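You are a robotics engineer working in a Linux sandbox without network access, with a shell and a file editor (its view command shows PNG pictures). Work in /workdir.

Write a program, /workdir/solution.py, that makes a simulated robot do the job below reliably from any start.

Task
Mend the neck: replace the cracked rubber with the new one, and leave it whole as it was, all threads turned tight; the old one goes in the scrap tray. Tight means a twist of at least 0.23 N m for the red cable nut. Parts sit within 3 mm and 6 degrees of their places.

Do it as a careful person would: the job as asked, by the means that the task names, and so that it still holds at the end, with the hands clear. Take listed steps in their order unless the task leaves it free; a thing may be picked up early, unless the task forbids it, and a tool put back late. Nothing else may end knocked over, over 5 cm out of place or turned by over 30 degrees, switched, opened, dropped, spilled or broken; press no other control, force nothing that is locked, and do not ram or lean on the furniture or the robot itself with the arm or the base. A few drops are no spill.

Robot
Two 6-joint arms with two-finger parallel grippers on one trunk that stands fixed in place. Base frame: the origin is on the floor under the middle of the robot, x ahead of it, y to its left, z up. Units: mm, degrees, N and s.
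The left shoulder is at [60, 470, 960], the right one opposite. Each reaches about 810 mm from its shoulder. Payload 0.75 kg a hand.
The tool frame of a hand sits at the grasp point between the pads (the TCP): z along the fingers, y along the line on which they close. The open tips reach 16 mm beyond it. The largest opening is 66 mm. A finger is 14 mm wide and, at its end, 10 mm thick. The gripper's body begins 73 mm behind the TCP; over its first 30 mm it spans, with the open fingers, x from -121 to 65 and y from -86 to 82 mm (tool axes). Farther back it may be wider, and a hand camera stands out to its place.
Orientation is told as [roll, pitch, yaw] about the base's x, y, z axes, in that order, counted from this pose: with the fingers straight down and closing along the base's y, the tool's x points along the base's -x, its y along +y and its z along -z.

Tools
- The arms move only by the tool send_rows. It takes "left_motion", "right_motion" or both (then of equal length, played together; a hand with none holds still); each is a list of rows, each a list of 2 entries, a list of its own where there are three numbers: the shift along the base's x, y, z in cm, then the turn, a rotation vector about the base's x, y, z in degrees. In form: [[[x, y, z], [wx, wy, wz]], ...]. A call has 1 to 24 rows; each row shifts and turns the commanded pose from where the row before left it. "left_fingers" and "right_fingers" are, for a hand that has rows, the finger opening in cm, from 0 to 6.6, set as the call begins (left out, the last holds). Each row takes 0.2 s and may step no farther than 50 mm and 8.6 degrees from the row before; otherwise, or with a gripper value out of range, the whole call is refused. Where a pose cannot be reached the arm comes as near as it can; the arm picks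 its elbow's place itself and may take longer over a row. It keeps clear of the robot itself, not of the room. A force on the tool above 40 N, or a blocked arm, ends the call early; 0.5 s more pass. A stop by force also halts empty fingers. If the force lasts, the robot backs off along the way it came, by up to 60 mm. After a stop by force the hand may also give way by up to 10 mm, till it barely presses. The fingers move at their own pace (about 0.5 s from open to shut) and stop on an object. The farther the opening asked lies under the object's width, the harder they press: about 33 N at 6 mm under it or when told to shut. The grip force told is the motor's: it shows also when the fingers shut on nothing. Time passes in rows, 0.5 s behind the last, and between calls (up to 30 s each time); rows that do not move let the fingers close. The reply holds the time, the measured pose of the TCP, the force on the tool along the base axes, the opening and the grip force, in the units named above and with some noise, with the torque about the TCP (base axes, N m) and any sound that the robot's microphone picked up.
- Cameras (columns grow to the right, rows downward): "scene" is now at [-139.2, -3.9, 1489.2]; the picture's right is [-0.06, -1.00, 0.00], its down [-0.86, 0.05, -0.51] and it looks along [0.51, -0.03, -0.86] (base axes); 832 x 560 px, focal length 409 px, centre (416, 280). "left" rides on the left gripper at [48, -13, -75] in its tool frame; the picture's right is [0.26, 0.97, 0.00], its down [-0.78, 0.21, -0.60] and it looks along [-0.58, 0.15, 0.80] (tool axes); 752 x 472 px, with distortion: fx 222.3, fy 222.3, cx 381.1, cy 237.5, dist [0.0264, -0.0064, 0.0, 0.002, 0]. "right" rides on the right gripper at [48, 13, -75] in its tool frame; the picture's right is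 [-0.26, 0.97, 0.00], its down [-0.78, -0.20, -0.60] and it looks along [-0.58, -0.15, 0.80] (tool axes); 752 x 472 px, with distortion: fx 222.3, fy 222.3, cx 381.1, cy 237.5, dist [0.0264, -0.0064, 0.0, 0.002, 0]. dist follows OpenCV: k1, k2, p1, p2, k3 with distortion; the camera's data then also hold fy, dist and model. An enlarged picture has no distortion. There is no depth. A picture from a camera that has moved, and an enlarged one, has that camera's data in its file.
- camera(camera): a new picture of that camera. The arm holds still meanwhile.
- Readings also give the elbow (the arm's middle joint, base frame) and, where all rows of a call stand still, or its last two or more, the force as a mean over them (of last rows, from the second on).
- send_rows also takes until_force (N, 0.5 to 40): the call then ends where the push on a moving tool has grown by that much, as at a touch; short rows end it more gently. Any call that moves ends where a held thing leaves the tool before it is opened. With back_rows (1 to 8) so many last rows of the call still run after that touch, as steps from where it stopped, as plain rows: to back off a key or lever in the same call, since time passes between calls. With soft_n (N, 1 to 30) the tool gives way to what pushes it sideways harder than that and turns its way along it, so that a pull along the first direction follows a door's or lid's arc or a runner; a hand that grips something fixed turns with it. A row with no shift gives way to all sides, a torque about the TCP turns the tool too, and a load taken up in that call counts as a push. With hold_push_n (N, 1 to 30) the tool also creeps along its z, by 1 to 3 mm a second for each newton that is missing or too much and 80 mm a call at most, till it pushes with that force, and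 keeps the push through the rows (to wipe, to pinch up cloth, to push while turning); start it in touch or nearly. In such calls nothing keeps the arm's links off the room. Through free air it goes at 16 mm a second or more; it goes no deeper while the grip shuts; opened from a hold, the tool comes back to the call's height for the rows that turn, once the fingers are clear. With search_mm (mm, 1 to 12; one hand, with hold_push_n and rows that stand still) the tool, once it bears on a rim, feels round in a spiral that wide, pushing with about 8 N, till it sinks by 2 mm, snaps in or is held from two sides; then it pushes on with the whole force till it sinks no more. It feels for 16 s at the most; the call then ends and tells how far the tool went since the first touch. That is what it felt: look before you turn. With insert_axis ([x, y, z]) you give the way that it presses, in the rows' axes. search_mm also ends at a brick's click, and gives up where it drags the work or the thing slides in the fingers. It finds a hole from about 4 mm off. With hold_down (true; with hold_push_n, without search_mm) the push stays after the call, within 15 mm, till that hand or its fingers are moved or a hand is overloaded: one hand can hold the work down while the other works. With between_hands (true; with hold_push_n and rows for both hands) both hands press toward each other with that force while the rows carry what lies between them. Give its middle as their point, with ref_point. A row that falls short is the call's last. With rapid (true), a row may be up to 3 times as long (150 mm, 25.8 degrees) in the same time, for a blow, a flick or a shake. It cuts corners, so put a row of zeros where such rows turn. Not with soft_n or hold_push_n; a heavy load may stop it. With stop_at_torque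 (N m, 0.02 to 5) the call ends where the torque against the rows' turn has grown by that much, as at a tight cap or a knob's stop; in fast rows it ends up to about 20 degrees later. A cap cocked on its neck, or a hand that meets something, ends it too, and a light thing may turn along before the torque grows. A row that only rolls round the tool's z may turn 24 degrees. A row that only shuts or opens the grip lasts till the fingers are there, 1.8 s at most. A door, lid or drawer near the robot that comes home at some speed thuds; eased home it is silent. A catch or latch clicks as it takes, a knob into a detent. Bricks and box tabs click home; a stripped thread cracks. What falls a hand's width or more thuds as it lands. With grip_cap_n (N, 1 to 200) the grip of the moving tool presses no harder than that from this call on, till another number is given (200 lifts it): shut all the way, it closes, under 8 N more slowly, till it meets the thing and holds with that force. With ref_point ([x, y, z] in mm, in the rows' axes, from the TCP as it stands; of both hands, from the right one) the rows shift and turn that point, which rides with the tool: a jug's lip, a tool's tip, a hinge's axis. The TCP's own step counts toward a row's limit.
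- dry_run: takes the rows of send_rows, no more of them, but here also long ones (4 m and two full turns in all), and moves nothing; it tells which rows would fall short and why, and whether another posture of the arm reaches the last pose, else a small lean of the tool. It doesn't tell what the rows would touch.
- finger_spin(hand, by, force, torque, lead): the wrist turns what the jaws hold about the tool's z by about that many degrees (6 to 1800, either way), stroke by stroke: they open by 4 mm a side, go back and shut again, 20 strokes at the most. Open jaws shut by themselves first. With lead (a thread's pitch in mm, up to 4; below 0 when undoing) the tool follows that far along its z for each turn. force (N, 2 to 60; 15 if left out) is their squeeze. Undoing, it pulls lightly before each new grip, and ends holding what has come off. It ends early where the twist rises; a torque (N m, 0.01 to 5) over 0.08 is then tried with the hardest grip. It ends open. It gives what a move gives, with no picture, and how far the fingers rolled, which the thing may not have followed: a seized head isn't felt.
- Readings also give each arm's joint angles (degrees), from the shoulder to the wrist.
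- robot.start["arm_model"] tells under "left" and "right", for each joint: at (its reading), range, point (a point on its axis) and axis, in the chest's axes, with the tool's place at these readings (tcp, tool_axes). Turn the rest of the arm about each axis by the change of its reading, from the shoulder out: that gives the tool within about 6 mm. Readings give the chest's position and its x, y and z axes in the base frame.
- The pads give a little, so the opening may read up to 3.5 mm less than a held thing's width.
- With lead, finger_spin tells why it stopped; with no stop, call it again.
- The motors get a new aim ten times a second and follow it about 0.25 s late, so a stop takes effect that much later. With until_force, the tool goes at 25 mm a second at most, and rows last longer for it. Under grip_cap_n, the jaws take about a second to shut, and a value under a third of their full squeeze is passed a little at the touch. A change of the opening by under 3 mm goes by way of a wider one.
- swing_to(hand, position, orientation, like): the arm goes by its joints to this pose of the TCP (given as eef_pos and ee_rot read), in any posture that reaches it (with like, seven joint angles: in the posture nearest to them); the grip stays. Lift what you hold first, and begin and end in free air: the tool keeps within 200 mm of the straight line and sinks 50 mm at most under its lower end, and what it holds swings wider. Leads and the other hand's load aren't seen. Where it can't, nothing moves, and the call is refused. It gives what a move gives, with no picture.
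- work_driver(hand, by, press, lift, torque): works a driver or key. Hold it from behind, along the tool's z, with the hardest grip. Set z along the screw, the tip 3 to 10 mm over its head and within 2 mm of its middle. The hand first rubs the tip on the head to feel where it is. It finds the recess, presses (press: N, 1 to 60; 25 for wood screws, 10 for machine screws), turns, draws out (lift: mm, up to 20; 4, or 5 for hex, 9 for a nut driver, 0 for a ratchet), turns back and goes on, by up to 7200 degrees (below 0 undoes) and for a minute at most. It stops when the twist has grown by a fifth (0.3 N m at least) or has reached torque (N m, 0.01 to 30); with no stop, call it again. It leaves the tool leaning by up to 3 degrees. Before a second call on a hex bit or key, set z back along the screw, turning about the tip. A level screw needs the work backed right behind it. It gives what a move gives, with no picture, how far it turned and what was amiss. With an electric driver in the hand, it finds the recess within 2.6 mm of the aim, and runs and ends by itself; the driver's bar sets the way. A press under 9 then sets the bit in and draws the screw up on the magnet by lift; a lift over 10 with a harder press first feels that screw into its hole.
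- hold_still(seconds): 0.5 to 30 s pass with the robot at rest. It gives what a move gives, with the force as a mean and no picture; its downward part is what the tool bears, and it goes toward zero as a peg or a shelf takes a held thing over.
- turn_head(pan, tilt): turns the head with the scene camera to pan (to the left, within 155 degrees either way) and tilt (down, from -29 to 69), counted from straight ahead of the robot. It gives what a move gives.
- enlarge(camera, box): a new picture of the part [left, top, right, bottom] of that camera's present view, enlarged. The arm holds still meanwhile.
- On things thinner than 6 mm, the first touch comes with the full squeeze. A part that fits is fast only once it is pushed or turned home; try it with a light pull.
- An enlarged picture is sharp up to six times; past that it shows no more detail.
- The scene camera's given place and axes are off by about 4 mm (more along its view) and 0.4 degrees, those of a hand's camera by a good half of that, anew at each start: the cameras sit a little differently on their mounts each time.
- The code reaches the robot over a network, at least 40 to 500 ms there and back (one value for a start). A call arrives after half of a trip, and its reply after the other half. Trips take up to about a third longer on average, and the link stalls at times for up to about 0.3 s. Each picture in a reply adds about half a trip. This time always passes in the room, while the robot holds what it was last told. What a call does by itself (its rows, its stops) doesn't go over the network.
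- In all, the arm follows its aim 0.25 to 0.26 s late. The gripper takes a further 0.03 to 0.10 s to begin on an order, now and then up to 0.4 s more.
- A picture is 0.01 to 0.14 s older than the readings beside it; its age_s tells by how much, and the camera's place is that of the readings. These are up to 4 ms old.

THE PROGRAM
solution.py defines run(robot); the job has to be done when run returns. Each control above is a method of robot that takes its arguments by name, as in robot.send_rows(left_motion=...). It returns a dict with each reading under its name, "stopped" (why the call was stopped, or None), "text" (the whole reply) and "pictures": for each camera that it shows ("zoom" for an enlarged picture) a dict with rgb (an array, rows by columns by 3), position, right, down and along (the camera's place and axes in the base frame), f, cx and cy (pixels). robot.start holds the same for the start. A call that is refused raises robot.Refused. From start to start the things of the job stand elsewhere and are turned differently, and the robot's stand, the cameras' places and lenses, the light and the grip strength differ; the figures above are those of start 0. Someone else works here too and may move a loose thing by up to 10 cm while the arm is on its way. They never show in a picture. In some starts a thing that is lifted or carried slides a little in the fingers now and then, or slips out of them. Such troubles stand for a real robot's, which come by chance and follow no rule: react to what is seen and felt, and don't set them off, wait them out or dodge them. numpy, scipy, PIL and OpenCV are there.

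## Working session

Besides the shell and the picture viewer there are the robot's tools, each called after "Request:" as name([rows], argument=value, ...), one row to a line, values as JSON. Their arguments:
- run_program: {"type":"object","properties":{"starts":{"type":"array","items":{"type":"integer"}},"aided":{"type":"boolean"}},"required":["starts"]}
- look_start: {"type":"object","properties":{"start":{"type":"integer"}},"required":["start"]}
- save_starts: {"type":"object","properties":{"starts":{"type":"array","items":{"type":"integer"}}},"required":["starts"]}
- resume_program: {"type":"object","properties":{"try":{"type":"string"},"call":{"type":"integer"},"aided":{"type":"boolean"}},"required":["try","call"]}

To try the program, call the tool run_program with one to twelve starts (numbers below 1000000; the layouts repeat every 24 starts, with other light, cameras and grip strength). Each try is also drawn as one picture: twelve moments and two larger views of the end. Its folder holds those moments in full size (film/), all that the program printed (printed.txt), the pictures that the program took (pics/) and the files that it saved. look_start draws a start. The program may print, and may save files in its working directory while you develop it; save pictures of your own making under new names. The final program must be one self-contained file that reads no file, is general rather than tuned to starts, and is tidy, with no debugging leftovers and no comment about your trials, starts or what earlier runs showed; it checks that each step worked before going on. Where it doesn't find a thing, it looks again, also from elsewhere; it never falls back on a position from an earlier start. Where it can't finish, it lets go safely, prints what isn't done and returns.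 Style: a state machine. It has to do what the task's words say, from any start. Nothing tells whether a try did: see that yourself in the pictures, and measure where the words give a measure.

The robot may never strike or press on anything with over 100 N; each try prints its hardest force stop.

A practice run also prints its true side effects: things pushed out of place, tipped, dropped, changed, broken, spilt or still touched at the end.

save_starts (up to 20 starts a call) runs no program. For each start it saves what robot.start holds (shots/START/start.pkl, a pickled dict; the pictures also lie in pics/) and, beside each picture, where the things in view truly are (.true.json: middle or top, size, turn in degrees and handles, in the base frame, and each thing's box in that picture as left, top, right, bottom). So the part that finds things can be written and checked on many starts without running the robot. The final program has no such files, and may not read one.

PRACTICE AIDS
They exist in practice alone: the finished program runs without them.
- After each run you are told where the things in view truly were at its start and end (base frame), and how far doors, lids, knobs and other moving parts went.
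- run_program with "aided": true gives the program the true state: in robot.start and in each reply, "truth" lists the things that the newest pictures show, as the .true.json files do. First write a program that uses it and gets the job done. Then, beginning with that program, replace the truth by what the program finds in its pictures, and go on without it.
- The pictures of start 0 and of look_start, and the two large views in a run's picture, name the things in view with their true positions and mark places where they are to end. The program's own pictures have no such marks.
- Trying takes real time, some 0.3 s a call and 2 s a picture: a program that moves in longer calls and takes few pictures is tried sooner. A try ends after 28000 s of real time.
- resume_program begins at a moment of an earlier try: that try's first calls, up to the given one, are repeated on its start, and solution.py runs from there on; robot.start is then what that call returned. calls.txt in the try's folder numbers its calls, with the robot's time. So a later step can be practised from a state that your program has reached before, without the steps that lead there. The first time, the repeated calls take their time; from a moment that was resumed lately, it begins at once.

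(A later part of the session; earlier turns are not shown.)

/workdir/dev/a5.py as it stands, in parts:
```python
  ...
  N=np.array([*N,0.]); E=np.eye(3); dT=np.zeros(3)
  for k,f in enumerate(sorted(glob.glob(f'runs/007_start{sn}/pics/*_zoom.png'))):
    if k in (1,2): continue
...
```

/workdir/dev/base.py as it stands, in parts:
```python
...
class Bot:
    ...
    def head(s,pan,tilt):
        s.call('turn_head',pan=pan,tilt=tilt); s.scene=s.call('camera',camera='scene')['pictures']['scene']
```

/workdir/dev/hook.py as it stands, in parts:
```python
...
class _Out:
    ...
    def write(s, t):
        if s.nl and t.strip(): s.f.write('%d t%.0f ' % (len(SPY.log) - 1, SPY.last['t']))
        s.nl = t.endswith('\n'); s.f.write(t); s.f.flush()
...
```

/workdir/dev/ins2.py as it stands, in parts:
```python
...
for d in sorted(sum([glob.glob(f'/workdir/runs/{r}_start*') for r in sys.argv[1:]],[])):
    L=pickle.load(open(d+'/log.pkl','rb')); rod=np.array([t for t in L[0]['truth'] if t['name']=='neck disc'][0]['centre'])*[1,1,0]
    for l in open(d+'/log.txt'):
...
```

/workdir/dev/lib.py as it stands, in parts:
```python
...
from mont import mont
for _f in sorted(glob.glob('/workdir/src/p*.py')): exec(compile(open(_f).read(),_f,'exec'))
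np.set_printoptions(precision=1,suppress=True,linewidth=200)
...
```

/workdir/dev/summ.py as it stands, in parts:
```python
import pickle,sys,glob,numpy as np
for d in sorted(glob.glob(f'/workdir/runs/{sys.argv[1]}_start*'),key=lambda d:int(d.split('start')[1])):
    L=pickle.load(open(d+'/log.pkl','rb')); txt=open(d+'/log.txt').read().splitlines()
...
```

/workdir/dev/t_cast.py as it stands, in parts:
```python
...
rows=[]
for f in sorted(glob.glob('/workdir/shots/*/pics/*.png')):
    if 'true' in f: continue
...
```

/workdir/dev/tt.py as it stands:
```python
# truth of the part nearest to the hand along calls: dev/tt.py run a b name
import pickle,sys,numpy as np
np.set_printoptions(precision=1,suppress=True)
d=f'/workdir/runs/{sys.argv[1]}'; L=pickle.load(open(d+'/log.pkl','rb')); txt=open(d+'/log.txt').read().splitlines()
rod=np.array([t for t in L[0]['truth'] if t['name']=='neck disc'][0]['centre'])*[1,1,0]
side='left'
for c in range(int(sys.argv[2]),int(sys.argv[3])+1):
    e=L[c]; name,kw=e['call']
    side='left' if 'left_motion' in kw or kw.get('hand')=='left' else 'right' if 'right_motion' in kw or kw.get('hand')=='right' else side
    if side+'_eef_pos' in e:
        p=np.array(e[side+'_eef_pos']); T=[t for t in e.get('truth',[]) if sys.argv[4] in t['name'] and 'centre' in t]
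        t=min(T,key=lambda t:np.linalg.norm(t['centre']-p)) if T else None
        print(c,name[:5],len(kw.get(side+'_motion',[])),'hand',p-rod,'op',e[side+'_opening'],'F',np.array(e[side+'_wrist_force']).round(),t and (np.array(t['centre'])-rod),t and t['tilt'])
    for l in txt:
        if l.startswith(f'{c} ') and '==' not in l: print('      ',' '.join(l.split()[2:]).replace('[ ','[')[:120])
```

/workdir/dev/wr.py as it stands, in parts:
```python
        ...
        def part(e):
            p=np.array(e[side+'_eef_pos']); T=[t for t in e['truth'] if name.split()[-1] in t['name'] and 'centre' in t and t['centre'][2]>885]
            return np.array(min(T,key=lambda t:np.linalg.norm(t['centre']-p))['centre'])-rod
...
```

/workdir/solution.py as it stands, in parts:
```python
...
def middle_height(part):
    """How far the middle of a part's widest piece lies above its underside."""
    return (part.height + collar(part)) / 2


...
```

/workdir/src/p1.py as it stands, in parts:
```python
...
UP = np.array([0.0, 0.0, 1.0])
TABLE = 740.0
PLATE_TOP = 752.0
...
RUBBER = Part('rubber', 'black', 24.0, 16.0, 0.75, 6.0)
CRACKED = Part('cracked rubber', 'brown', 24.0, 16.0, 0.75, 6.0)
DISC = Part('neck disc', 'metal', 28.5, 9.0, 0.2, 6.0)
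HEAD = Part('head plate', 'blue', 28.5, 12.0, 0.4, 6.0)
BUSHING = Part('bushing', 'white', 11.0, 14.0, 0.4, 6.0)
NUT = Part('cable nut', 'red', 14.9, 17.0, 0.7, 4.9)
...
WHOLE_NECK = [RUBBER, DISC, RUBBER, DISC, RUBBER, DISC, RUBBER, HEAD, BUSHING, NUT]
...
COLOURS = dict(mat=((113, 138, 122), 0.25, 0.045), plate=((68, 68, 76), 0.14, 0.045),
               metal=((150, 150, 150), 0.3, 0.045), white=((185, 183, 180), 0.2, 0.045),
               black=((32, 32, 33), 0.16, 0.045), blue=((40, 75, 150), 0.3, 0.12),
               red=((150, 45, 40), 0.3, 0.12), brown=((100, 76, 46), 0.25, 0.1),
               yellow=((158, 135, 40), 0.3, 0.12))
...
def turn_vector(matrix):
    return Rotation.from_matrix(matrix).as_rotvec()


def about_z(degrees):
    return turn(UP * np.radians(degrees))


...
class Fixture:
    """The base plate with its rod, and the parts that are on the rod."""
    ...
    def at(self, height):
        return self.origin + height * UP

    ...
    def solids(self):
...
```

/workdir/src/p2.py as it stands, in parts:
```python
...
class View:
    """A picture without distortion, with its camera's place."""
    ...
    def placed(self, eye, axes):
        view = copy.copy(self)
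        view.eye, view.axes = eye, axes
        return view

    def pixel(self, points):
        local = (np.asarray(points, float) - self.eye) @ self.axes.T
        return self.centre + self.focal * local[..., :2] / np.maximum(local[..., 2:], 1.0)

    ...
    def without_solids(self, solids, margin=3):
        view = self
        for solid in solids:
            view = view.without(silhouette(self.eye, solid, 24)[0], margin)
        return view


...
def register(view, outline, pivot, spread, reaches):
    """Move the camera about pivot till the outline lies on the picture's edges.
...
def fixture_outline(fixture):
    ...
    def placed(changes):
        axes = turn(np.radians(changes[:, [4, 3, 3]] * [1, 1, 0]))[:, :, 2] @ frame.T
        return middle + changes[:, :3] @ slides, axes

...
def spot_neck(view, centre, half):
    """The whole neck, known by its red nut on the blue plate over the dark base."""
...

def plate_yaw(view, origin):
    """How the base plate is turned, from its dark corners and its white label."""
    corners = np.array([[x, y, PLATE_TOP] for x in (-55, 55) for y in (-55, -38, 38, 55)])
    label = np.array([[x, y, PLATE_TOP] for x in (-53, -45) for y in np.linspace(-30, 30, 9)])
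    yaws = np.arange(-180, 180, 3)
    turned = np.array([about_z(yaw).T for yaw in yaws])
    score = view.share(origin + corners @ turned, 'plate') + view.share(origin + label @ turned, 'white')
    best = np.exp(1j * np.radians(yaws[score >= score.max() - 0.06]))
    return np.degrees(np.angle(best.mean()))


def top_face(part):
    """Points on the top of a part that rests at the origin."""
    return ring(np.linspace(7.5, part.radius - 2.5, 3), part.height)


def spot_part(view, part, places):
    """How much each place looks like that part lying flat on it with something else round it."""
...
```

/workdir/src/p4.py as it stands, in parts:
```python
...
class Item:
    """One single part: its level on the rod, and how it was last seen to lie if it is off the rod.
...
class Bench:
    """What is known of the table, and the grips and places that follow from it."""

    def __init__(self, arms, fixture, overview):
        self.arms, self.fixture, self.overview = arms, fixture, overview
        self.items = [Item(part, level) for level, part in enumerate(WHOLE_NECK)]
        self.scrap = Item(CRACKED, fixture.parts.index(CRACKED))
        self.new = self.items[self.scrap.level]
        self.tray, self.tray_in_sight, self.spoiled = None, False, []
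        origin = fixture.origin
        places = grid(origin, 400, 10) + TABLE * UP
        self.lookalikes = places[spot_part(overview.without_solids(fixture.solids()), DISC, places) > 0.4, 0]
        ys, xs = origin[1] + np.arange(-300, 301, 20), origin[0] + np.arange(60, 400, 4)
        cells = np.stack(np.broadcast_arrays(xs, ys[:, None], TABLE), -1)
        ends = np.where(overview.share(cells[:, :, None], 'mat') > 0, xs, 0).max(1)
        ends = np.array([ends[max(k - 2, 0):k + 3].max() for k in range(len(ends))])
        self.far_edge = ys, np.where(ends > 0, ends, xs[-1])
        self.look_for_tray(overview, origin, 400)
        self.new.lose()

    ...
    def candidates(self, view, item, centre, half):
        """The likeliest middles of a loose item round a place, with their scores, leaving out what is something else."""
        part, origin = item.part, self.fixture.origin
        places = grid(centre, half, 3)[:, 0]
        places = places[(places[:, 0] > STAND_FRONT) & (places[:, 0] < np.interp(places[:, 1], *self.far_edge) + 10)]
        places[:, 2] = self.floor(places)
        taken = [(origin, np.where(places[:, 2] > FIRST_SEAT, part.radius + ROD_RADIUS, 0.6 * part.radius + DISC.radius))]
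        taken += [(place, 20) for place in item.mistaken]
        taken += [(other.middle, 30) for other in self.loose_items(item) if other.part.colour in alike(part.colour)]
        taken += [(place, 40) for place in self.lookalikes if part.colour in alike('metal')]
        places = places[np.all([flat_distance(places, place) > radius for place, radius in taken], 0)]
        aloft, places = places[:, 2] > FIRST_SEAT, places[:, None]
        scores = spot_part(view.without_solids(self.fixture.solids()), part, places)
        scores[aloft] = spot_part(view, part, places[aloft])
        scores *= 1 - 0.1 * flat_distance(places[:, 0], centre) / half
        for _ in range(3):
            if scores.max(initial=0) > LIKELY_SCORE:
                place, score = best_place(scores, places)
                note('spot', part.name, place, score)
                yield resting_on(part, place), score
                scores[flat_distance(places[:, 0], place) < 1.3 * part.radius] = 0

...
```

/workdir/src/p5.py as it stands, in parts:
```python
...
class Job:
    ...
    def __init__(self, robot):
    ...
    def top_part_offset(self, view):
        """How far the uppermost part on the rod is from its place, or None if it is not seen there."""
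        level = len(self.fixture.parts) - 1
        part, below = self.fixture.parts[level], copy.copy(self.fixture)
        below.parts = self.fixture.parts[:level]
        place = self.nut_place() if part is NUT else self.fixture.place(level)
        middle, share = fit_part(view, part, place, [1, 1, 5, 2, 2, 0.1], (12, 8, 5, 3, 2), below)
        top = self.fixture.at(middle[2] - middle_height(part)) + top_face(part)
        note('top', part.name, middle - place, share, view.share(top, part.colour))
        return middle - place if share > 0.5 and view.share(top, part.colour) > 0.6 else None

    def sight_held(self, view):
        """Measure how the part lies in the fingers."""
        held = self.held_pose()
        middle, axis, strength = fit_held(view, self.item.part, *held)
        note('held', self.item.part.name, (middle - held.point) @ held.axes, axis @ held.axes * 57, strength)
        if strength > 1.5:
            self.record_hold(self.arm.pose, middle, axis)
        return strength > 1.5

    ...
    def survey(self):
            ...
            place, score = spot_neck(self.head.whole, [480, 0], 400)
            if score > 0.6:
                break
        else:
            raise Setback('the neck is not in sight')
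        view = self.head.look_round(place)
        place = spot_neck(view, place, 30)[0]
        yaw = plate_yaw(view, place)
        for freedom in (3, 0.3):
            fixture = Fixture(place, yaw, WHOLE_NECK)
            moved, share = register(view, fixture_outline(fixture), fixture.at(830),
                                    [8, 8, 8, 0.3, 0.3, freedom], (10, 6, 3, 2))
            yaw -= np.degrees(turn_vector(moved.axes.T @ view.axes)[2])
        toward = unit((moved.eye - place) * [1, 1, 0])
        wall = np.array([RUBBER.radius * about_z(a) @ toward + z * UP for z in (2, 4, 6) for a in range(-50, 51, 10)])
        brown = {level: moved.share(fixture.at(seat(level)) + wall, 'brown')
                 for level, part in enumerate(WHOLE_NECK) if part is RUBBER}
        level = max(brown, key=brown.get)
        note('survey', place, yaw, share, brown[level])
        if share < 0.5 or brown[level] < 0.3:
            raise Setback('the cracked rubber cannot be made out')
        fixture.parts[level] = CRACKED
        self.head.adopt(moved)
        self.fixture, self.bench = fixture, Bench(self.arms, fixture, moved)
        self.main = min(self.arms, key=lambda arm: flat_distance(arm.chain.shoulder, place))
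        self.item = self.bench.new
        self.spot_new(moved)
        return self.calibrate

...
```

View /workdir/m.png

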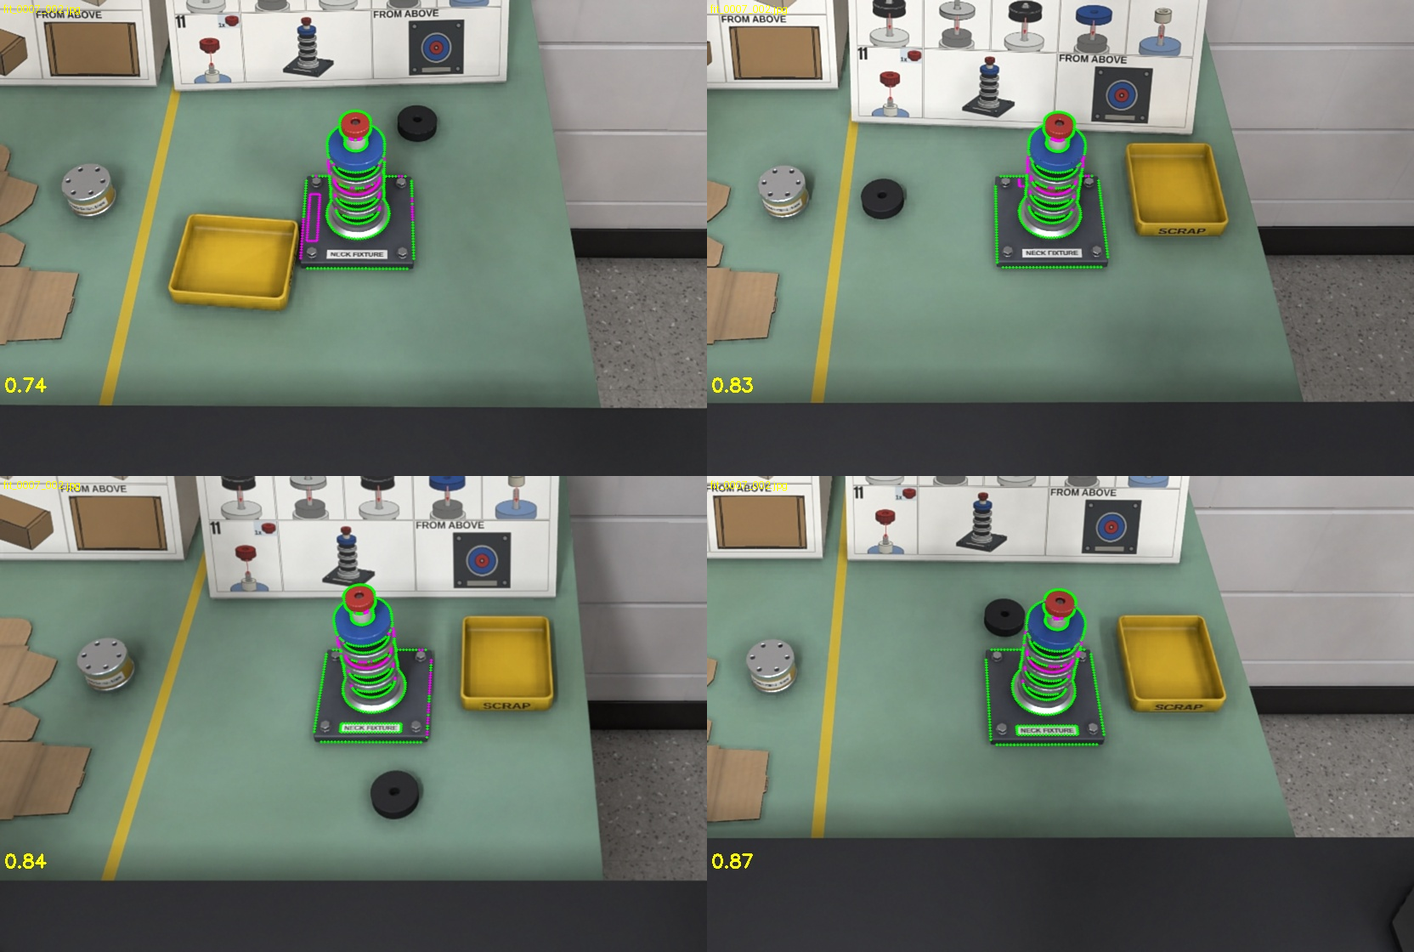

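```bash
cd /workdir && cp -r src dev/src_026 && python3 - <<'E'
import re
p='src/p2.py'; s=open(p).read()
a=s.index('def plate_yaw'); b=s.index('def top_face')
s=s[:a]+'''def plate_yaw(view, origin):
    """How the square base plate is turned, up to quarter turns, from its dark corners."""
    corners = np.vstack([np.array([[55, 55, 0], [55, 38, 0], [38, 55, 0]]) @ about_z(90 * k) for k in range(4)])
    yaws = np.arange(-45, 45, 3)
    score = view.share(origin + PLATE_TOP * UP + corners @ np.array([about_z(yaw).T for yaw in yaws]), 'plate')
    best = np.exp(4j * np.radians(yaws[score >= score.max() - 0.06]))
    return np.degrees(np.angle(best.mean())) / 4


def label_turn(view, fixture):
    """The quarter turns, in degrees, that bring the base plate's white label to where it is seen."""
    label = np.array([[x, y, PLATE_TOP] for x in (-53, -45) for y in np.linspace(-30, 30, 9)]) @ fixture.axes.T
    view = view.without_solids(fixture.solids())
    return max((0, 90, 180, -90), key=lambda by: view.share(fixture.origin + label @ about_z(by).T, 'white'))


'''+s[b:]
open(p,'w').write(s)
p='src/p5.py'; s=open(p).read()
s=s.replace('''        for freedom in (3, 0.3):
            fixture = Fixture(place, yaw, WHOLE_NECK)
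            moved, share = register(view, fixture_outline(fixture), fixture.at(830),
                                    [8, 8, 8, 0.3, 0.3, freedom], (10, 6, 3, 2))
            yaw -= np.degrees(turn_vector(moved.axes.T @ view.axes)[2])
''','''        for freedom in (3, 3, 0.3):
            fixture = Fixture(place, yaw, WHOLE_NECK)
            moved, share = register(view, fixture_outline(fixture), fixture.at(830),
                                    [8, 8, 8, 0.3, 0.3, freedom], (10, 6, 3, 2))
            yaw += label_turn(moved, fixture) - np.degrees(turn_vector(moved.axes.T @ view.axes)[2])
''')
open(p,'w').write(s)
p='src/p4.py'; s=open(p).read()
s=s.replace("taken += [(place, 20) for place in item.mistaken]","taken += [(place, part.radius + 15) for place in item.mistaken]")
open(p,'w').write(s)
E
cat > dev/t_survey.py <<'E'
import glob,json,sys
for _f in sorted(glob.glob('/workdir/src/p*.py')): exec(compile(open(_f).read(),_f,'exec'))
np.set_printoptions(precision=1,suppress=True,linewidth=220)
def load(f):
    j=json.load(open(f.replace('.png','.json'))); j['rgb']=cv2.imread(f)[:,:,::-1].copy(); return j
for d in sorted(glob.glob(f'/workdir/runs/{sys.argv[1]}_start*')):
    P=sorted(glob.glob(d+'/pics/*.png')); sc=[p for p in P if 'scene' in p][1]; zo=[p for p in P if 'zoom' in p][0]
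    whole=View(load(sc)); view=View(load(zo)).placed(whole.eye,whole.axes)
    place,score=spot_neck(whole,[480,0],400); place=spot_neck(view,place,30)[0]
    yaw=plate_yaw(view,place); out=[round(yaw,1)]
    for freedom in (3,3,0.3):
        fixture=Fixture(place,yaw,WHOLE_NECK)
        moved,share=register(view,fixture_outline(fixture),fixture.at(830),[8,8,8,0.3,0.3,freedom],(10,6,3,2))
        label=np.array([[x,y,PLATE_TOP] for x in (-53,-45) for y in np.linspace(-30,30,9)])@fixture.axes.T
        m=moved.without_solids(fixture.solids())
        yaw+=label_turn(moved,fixture)-np.degrees(turn_vector(moved.axes.T@view.axes)[2]); out.append((round(yaw,1),round(share,2)))
    print(d[-7:],out,np.round([m.share(fixture.origin+label@about_z(by).T,'white') for by in (0,90,180,-90)],2))
E
python3 dev/t_survey.py 026
```

```text
start49 [np.float64(1.5), (np.float64(-0.1), 0.83), (np.float64(-0.1), 0.83), (np.float64(-0.1), 0.83)] [1. 0. 0. 0.]
start51 [np.float64(0.0), (np.float64(-0.2), 0.81), (np.float64(-0.2), 0.81), (np.float64(-0.2), 0.8)] [1. 0. 0. 0.]
start53 [np.float64(0.0), (np.float64(-0.3), 0.82), (np.float64(-0.3), 0.82), (np.float64(-0.3), 0.82)] [1. 0. 0. 0.]
start55 [np.float64(0.0), (np.float64(0.1), 0.88), (np.float64(0.1), 0.88), (np.float64(0.1), 0.88)] [1. 0. 0. 0.]
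start58 [np.float64(-3.0), (np.float64(0.2), 0.84), (np.float64(0.2), 0.84), (np.float64(0.2), 0.84)] [1. 0. 0. 0.]
start61 [np.float64(0.0), (np.float64(-0.1), 0.82), (np.float64(-0.1), 0.82), (np.float64(-0.1), 0.82)] [1. 0. 0. 0.]
start65 [np.float64(1.5), (np.float64(0.2), 0.87), (np.float64(0.2), 0.86), (np.float64(0.2), 0.87)] [1. 0. 0. 0.]
start68 [np.float64(0.0), (np.float64(0.2), 0.86), (np.float64(0.2), 0.86), (np.float64(0.2), 0.86)] [1. 0. 0. 0.]
```

```bash
cd /workdir && sed -i 's/for freedom in (3, 3, 0.3):/for freedom in (3, 0.3):/' src/p5.py && cat > dev/t_look.py <<'E'
import glob,json,sys,pickle
for _f in sorted(glob.glob('/workdir/src/p*.py')): exec(compile(open(_f).read(),_f,'exec'))
np.set_printoptions(precision=1,suppress=True,linewidth=220)
def note(*a): pass
def load(f):
    j=json.load(open(f.replace('.png','.json'))); j['rgb']=cv2.imread(f)[:,:,::-1].copy(); return j
ims=[]
for d in sorted(glob.glob(f'/workdir/runs/{sys.argv[1]}_start*'))[:int(sys.argv[2])]:
    P=sorted(glob.glob(d+'/pics/*.png')); sc=[p for p in P if 'scene' in p][1]; zo=[p for p in P if 'zoom' in p][0]
    whole=View(load(sc)); view=View(load(zo)).placed(whole.eye,whole.axes)
    place,score=spot_neck(whole,[480,0],400); place=spot_neck(view,place,30)[0]
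    yaw=plate_yaw(view,place)
    for freedom in (3,0.3):
        fixture=Fixture(place,yaw,WHOLE_NECK)
        moved,share=register(view,fixture_outline(fixture),fixture.at(830),[8,8,8,0.3,0.3,freedom],(10,6,3,2))
        yaw+=label_turn(moved,fixture)-np.degrees(turn_vector(moved.axes.T@view.axes)[2])
    fixture.parts[4]=CRACKED
    whole=whole.placed(moved.eye,moved.axes)
    b=Bench([],fixture,moved)
    im=np.clip(whole.image,0,255).astype(np.uint8)[:,:,::-1].copy(); im=cv2.resize(im,None,fx=2,fy=2)
    def dot(p,c,r=2):
        u=whole.pixel(p)*2+0.5; cv2.circle(im,(int(u[0]),int(u[1])),r,c,-1)
    for y,x in zip(*b.far_edge): dot([x,y,TABLE],(0,0,255))
    for p in b.lookalikes: dot(p,(255,0,0),1)
    for part in (DISC,BUSHING,RUBBER,HEAD,NUT,CRACKED):
        it=Item(part,0)
        c=list(b.candidates(whole,it,place,700))
        print(d[-7:],part.name,[(np.round(p[:2]-place[:2]).tolist(),round(s,2)) for p,s in c])
        for p,s in c: dot(p,(255,0,255),4)
    ims.append(im[330:750,250:1150])
cv2.imwrite('/workdir/m.png',np.vstack(ims[:3]))
E
python3 dev/t_look.py 026 3
```

```text
start49 neck disc [([-50.0, -2.0], 0.46), ([233.0, 424.0], 0.4), ([219.0, 495.0], 0.36)]
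start49 bushing [([-54.0, -9.0], 0.61), ([208.0, 322.0], 0.56), ([207.0, 345.0], 0.56)]
start49 rubber [([-134.0, -34.0], 0.95), ([93.0, 580.0], 0.56), ([-35.0, -254.0], 0.46)]
start49 head plate []
start49 cable nut [([20.0, 5.0], 0.39), ([14.0, -15.0], 0.2)]
start49 cracked rubber [([23.0, 378.0], 0.47), ([185.0, 230.0], 0.4), ([-132.0, 302.0], 0.39)]
start51 neck disc [([-51.0, -2.0], 0.45), ([215.0, -175.0], 0.4), ([181.0, 89.0], 0.37)]
start51 bushing [([-55.0, -5.0], 0.58), ([212.0, 355.0], 0.57), ([210.0, 381.0], 0.57)]
start51 rubber [([-120.0, 182.0], 0.97), ([-63.0, -252.0], 0.5), ([105.0, 600.0], 0.45)]
start51 head plate []
start51 cable nut [([19.0, 0.0], 0.33)]
start51 cracked rubber [([24.0, 378.0], 0.48), ([-92.0, 305.0], 0.41), ([-129.0, 302.0], 0.4)]
start53 neck disc [([-48.0, 4.0], 0.52), ([172.0, -173.0], 0.38), ([145.0, 217.0], 0.36)]
start53 bushing [([-60.0, -24.0], 0.6), ([-58.0, -3.0], 0.56), ([159.0, -180.0], 0.54)]
start53 rubber [([-71.0, 125.0], 0.93), ([-63.0, -253.0], 0.5), ([97.0, 679.0], 0.43)]
start53 head plate []
start53 cable nut [([18.0, 6.0], 0.32)]
start53 cracked rubber [([24.0, 379.0], 0.47), ([-94.0, 306.0], 0.41), ([-128.0, 303.0], 0.39)]
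```

View /workdir/m.png

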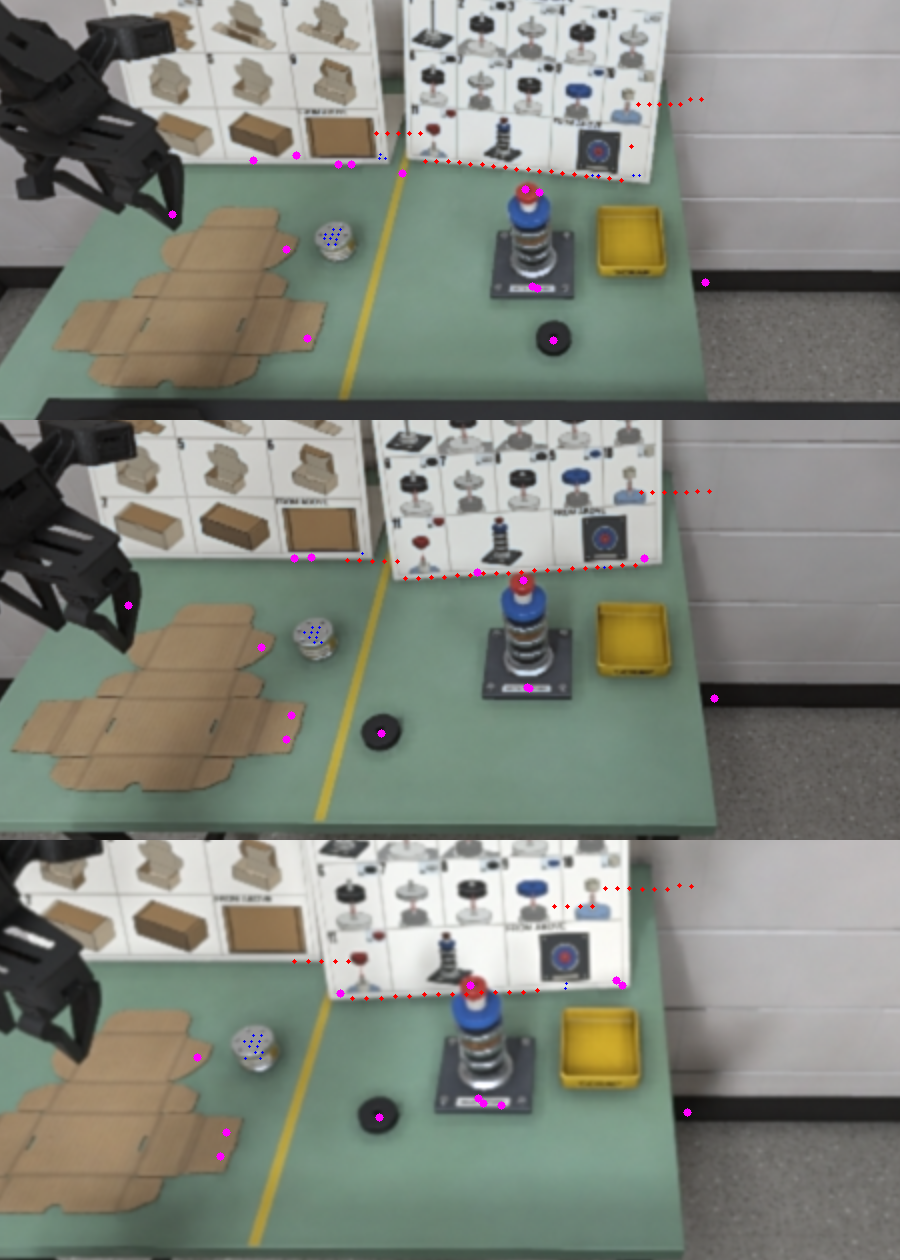

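```bash
cd /workdir && python3 - <<'E'
p='src/p4.py'; s=open(p).read()
s=s.replace('''    def __init__(self, arms, fixture, overview):
        self.arms, self.fixture, self.overview = arms, fixture, overview
''','''    def __init__(self, arms, fixture, overview, first_view):
        self.arms, self.fixture, self.overview = arms, fixture, overview
        self.first_view = first_view.without_solids(fixture.solids())
''')
s=s.replace('''        scores[aloft] = spot_part(view, part, places[aloft])
''','''        scores[aloft] = spot_part(view, part, places[aloft])
        if item is not self.new:
            scores -= 0.7 * spot_part(self.first_view, part, places)
''')
s=s.replace('''"""The likeliest middles of a loose item round a place, with their scores, leaving out what is something else."""''','''"""The likeliest middles of a loose item round a place, with their scores.

        What is known to be something else is left out, and what looked like it from the start counts less.
        """''')
open(p,'w').write(s)
p='src/p5.py'; s=open(p).read()
s=s.replace("Bench(self.arms, fixture, moved)","Bench(self.arms, fixture, moved, self.head.whole)")
open(p,'w').write(s)
E
cat > dev/t_look2.py <<'E'
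import glob,json,sys,pickle
for _f in sorted(glob.glob('/workdir/src/p*.py')): exec(compile(open(_f).read(),_f,'exec'))
np.set_printoptions(precision=1,suppress=True,linewidth=220)
def note(*a): pass
def load(f):
    j=json.load(open(f.replace('.png','.json'))); j['rgb']=cv2.imread(f)[:,:,::-1].copy(); return j
d='/workdir/runs/'+sys.argv[1]
L=pickle.load(open(d+'/log.pkl','rb'))
files=dict(zip([i for i,e in enumerate(L) if e['call'][0]=='enlarge'],sorted(glob.glob(d+'/pics/*_zoom.png'))))
P=sorted(glob.glob(d+'/pics/*.png')); sc=[p for p in P if 'scene' in p][1]; zo=[p for p in P if 'zoom' in p][0]
whole=View(load(sc)); view=View(load(zo)).placed(whole.eye,whole.axes)
place,score=spot_neck(whole,[480,0],400); place=spot_neck(view,place,30)[0]
yaw=plate_yaw(view,place)
for freedom in (3,0.3):
    fixture=Fixture(place,yaw,WHOLE_NECK)
    moved,share=register(view,fixture_outline(fixture),fixture.at(830),[8,8,8,0.3,0.3,freedom],(10,6,3,2))
    yaw+=label_turn(moved,fixture)-np.degrees(turn_vector(moved.axes.T@view.axes)[2])
fixture.parts[4]=CRACKED
whole=whole.placed(moved.eye,moved.axes)
b=Bench([],fixture,moved,whole); fixture.parts=WHOLE_NECK[:5]
for c in map(int,sys.argv[2:]):
    v=View(load(files[c])).placed(moved.eye,moved.axes)
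    for part in (DISC,BUSHING,RUBBER,HEAD,NUT,CRACKED):
        print(c,part.name,[(np.round(p[:2]-place[:2]).tolist(),round(s,2)) for p,s in b.candidates(v,Item(part,0),place,700)])
E
python3 dev/t_look2.py 026_start49 198; cat dev/x_grem.py
```

```text
198 neck disc [([19.0, 152.0], 0.41), ([372.0, -189.0], 0.33), ([208.0, 20.0], 0.26)]
198 bushing [([16.0, 148.0], 0.98), ([210.0, 459.0], 0.37), ([44.0, 39.0], 0.36)]
198 rubber [([-123.0, 88.0], 0.98), ([-232.0, 298.0], 0.28), ([-153.0, 76.0], 0.27)]
198 head plate [([-52.0, 137.0], 0.98), ([-87.0, 150.0], 0.21)]
198 cable nut [([66.0, 129.0], 0.98), ([46.0, 123.0], 0.26), ([66.0, 108.0], 0.22)]
198 cracked rubber [([45.0, -139.0], 0.98), ([27.0, 393.0], 0.52), ([-49.0, 379.0], 0.37)]

# ---- dev gremlin: deliberate drops to exercise the recovery
import random
QUOTA = {'cable nut': 1, 'bushing': 1, 'head plate': 1, 'rubber': 1, 'neck disc': 1}
CHANCE, STOP_AT = 1.0, 5
class G: job = None; rows = None; rnd = None; quota = dict(QUOTA)
_init = Job.__init__
def _i(self, robot):
    _init(self, robot); G.job = self; G.quota = dict(QUOTA); G.rows = None
    G.rnd = random.Random(int(abs(robot.start['left_eef_pos'][0]) * 10 + robot.start['right_eef_pos'][2] * 100))
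Job.__init__ = _i
_carry = Job.carry
def carry(self):
    name = self.item.part.name
    if G.quota.get(name, 0) > 0 and abs(self.held_lean() - 12) < 20 and G.rnd.random() < CHANCE:
        G.quota[name] -= 1; G.rows = G.rnd.randint(1, 8)
    return _carry(self)
Job.carry = carry
_plan = Job.plan
def plan(self):
    state = _plan(self); G.rows = None
    if STOP_AT and len(self.fixture.parts) <= STOP_AT and state == self.take_off: print('test over'); return None
    return state
Job.plan = plan
_send = Arm.send
def send(self, aims, rapid=False, **o):
    if G.rows is None or not G.job.hold: return _send(self, aims, rapid, **o)
    if G.rows >= len(aims) - 3: G.rows = max(G.rows - (len(aims) - 3), 1); return _send(self, aims, rapid, **o)
    k, G.rows = G.rows, None
    _send(self, aims[:k], rapid, **o)
    print('GREMLIN', G.job.item.part.name, (self.pose.point - G.job.fixture.origin).round())
    try: _send(self, aims[k:k + 2], rapid, **{self.side + '_fingers': min(6.6, G.job.item.part.radius / 5 + 0.6)})
    except Setback: pass
    self.fingers(0); self.aim = None
    raise Setback('the held thing left the tool')
Arm.send = send
_look = Bench.measure
def measure(self, view, item, near):
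    seen = _look(self, view, item, near)
    if item.astray:
        d = dict(view.__dict__); d['image'] = d['image'].astype(np.float16)
        T = SPY.last.get('truth') or []; T = T['things'] if isinstance(T, dict) else T
        T = [t for t in T if item.part.name in t['name'] and 'centre' in t]
        o = self.fixture.origin; off = o - [385 + 50 * round((o[0] - 385) / 50), 23 + 50 * round((o[1] - 23) / 50), 0]
        t = min(T, key=lambda t: np.linalg.norm(np.array(t['centre']) + off - near)) if T else None
        pickle.dump((d, t, self.fixture.origin, self.fixture.axes, len(self.fixture.parts), near), open(f'tumble_{len(SPY.log) - 1}.pkl', 'wb'))
        print('TRUTH', 'head' if view.eye[2] > 1300 else 'hand', t and (seen.middle - off - t['centre'], t['tilt']), round(float(np.degrees(np.arccos(seen.axis[2])))), round(float(seen.rating), 2))
    return seen
Bench.measure = measure
```

```bash
cd /workdir && python3 - <<'E'
p='src/p4.py'; s=open(p).read()
s=s.replace("scores -= 0.7 * spot_part(self.first_view, part, places)","scores *= 1 - 0.7 * self.first_view.share(places + top_face(part), part.colour)")
s=s.replace("and what looked like it from the start counts less.","and a place that had its colour from the start counts less.")
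open(p,'w').write(s)
E
python3 dev/t_look2.py 026_start49 198
```

```text
198 neck disc [([19.0, 152.0], 0.41), ([216.0, 324.0], 0.23), ([208.0, 460.0], 0.21)]
198 bushing [([16.0, 148.0], 0.98), ([45.0, 39.0], 0.35), ([2.0, 142.0], 0.33)]
198 rubber [([-123.0, 88.0], 0.98), ([-153.0, 76.0], 0.27), ([9.0, -27.0], 0.22)]
198 head plate [([-52.0, 137.0], 0.98), ([-87.0, 150.0], 0.21)]
198 cable nut [([66.0, 129.0], 0.98), ([46.0, 123.0], 0.26), ([66.0, 108.0], 0.22)]
198 cracked rubber [([45.0, -139.0], 0.98), ([20.0, 290.0], 0.27), ([-18.0, -144.0], 0.26)]
```

```bash
cd /workdir && awk '$1>=168 && $1<=190' runs/026_start55/log.txt | grep -v "shift\|==" | sed 's/  */ /g' | cut -c1-130; python3 dev/tt.py 026_start55 174 186 rubber | grep hand | cut -c1-120; ls runs/026_start55/fit_018[0-9]*
```

```text
169 t360 pick rubber [ 4.9 0. 11.1] 12.22 46.3
172 t368 neck 0.91
172 t368 held rubber [0.5 0.1 0.2] [-0. -0.3 57. ] 2.27
174 t377 wriggle rubber 12.04 [-0.2 -0.1 1. ]
181 t388 neck 0.82
181 t388 top rubber [ 0.5 -0.7 -0.6] 1.0 0.58
181 t388 Setback in put_on: the rubber does not sit in its place
187 t402 neck 0.8
187 t402 top rubber [ 0.4 -0.2 -0.5] 1.0 0.89
187 t402 fetch neck disc [448.7 151.6 744.5] [ 0. 0. 57.] left (12, 0) 4.0
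174 send_ 23 hand [  4.9   0.1 906.6] op 46.3 F [-1.  1. -3.] [  0.   1. 898.] 1
175 send_ 13 hand [  4.6  -1.2 838.4] op 46.3 F [ 0. -1.  5.] [  1.  -1. 830.] 0
176 send_ 1 hand [  4.3  -1.  835.4] op 62.4 F [ 2. -3.  1.] [  0.  -1. 830.] 0
177 send_ 11 hand [  4.8  -0.1 935.5] op 62.4 F [-1.  3. -1.] [  0.  -1. 830.] 0
178 swing 0 hand [  4.9  -0.1 933.3] op 62.4 F [ 4. -5.  1.] [  0.  -1. 830.] 0
179 send_ 4 hand [  5.4   1.1 931.7] op 62.4 F [ 4. -5.  1.] [  0.  -1. 830.] 0
180 send_ 1 hand [  5.5   1.1 932.1] op 62.4 F [ 1. -1. -2.] [  0.  -1. 830.] 0
182 send_ 1 hand [  5.6   0.9 932.5] op 62.4 F [ 2. -1. -2.] [  0.  -1. 830.] 0
183 send_ 19 hand [-134.1  434.5 1085.3] op 62.4 F [ 0. -0. -0.] [  0.  -1. 830.] 0
184 swing 0 hand [-135.9 -371.6 1082.6] op 56.5 F [-0.  1. -0.] [  40. -144.  752.] 0
185 send_ 20 hand [ -0.5  -2.5 936.3] op 56.5 F [-3. -4. -1.] [  0.  -1. 830.] 0
186 send_ 1 hand [  0.8  -0.9 937.7] op 66.1 F [2. 3. 2.] [  0.  -1. 830.] 0
runs/026_start55/fit_0181_021.jpg
runs/026_start55/fit_0181_022.jpg
runs/026_start55/fit_0187_023.jpg
runs/026_start55/fit_0187_024.jpg
```

```bash
cd /workdir && python3 - <<'E'
import glob,json,sys,pickle
for _f in sorted(glob.glob('/workdir/src/p*.py')): exec(compile(open(_f).read(),_f,'exec'))
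def load(f):
    j=json.load(open(f.replace('.png','.json'))); j['rgb']=cv2.imread(f)[:,:,::-1].copy(); return j
d='/workdir/runs/026_start55'
L=pickle.load(open(d+'/log.pkl','rb'))
files=dict(zip([i for i,e in enumerate(L) if e['call'][0]=='enlarge'],sorted(glob.glob(d+'/pics/*_zoom.png'))))
v=View(load(files[181]))
pal=np.array([c[0] for c in COLOURS.values()]+[(255,0,255)],np.uint8); pal[1]=(90,60,160)
im=np.hstack([np.clip(v.image,0,255).astype(np.uint8),pal[v.labels]])[:,:,::-1]
cv2.imwrite('/workdir/m.png',im)
E
```

```text
(no output)
```

View /workdir/m.png

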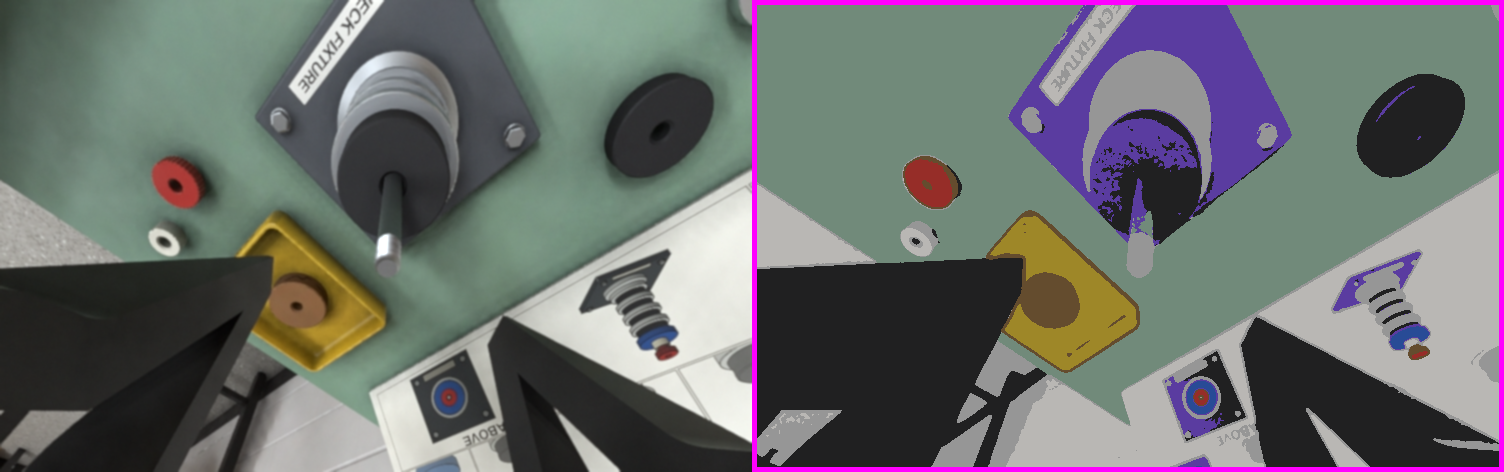

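```bash
cd /workdir && python3 - <<'E'
p='src/p5.py'; s=open(p).read()
old=s[s.index("        top = self.fixture.at(middle[2] - middle_height(part)) + top_face(part)"):s.index("    def sight_held")]
new='''        top = self.fixture.at(middle[2] - middle_height(part)) + top_face(part)
        colour = 'plate' if part is RUBBER else part.colour  # its sheen can make black rubber as light as the plate
        note('top', part.name, middle - place, share, view.share(top, colour))
        return middle - place if share > 0.5 and view.share(top, colour) > 0.6 else None

'''
s=s.replace(old,new)
open(p,'w').write(s)
E
cat > dev/strip.py <<'E'
import re,sys
s=sys.stdin.read()
s=re.sub(r"def note\(\*words\):\n.*\n\n\n","",s)
s=re.sub(r"(?m)^ *note\(.*\n","",s)
assert 'note(' not in s
sys.stdout.write(s)
E
cat > mk.sh <<'E'
#!/bin/bash
# ./mk.sh final | ./mk.sh [extra files]
cd /workdir
if [ "$1" = final ]; then cat src/p*.py | python3 dev/strip.py > solution.py; else cat src/p*.py "$@" dev/hook.py > solution.py; fi
python3 -m py_compile solution.py
E
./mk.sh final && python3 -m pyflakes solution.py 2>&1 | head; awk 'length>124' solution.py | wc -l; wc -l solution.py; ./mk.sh
```

```text
python3.13: No module named pyflakes
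0
1820 solution.py
```

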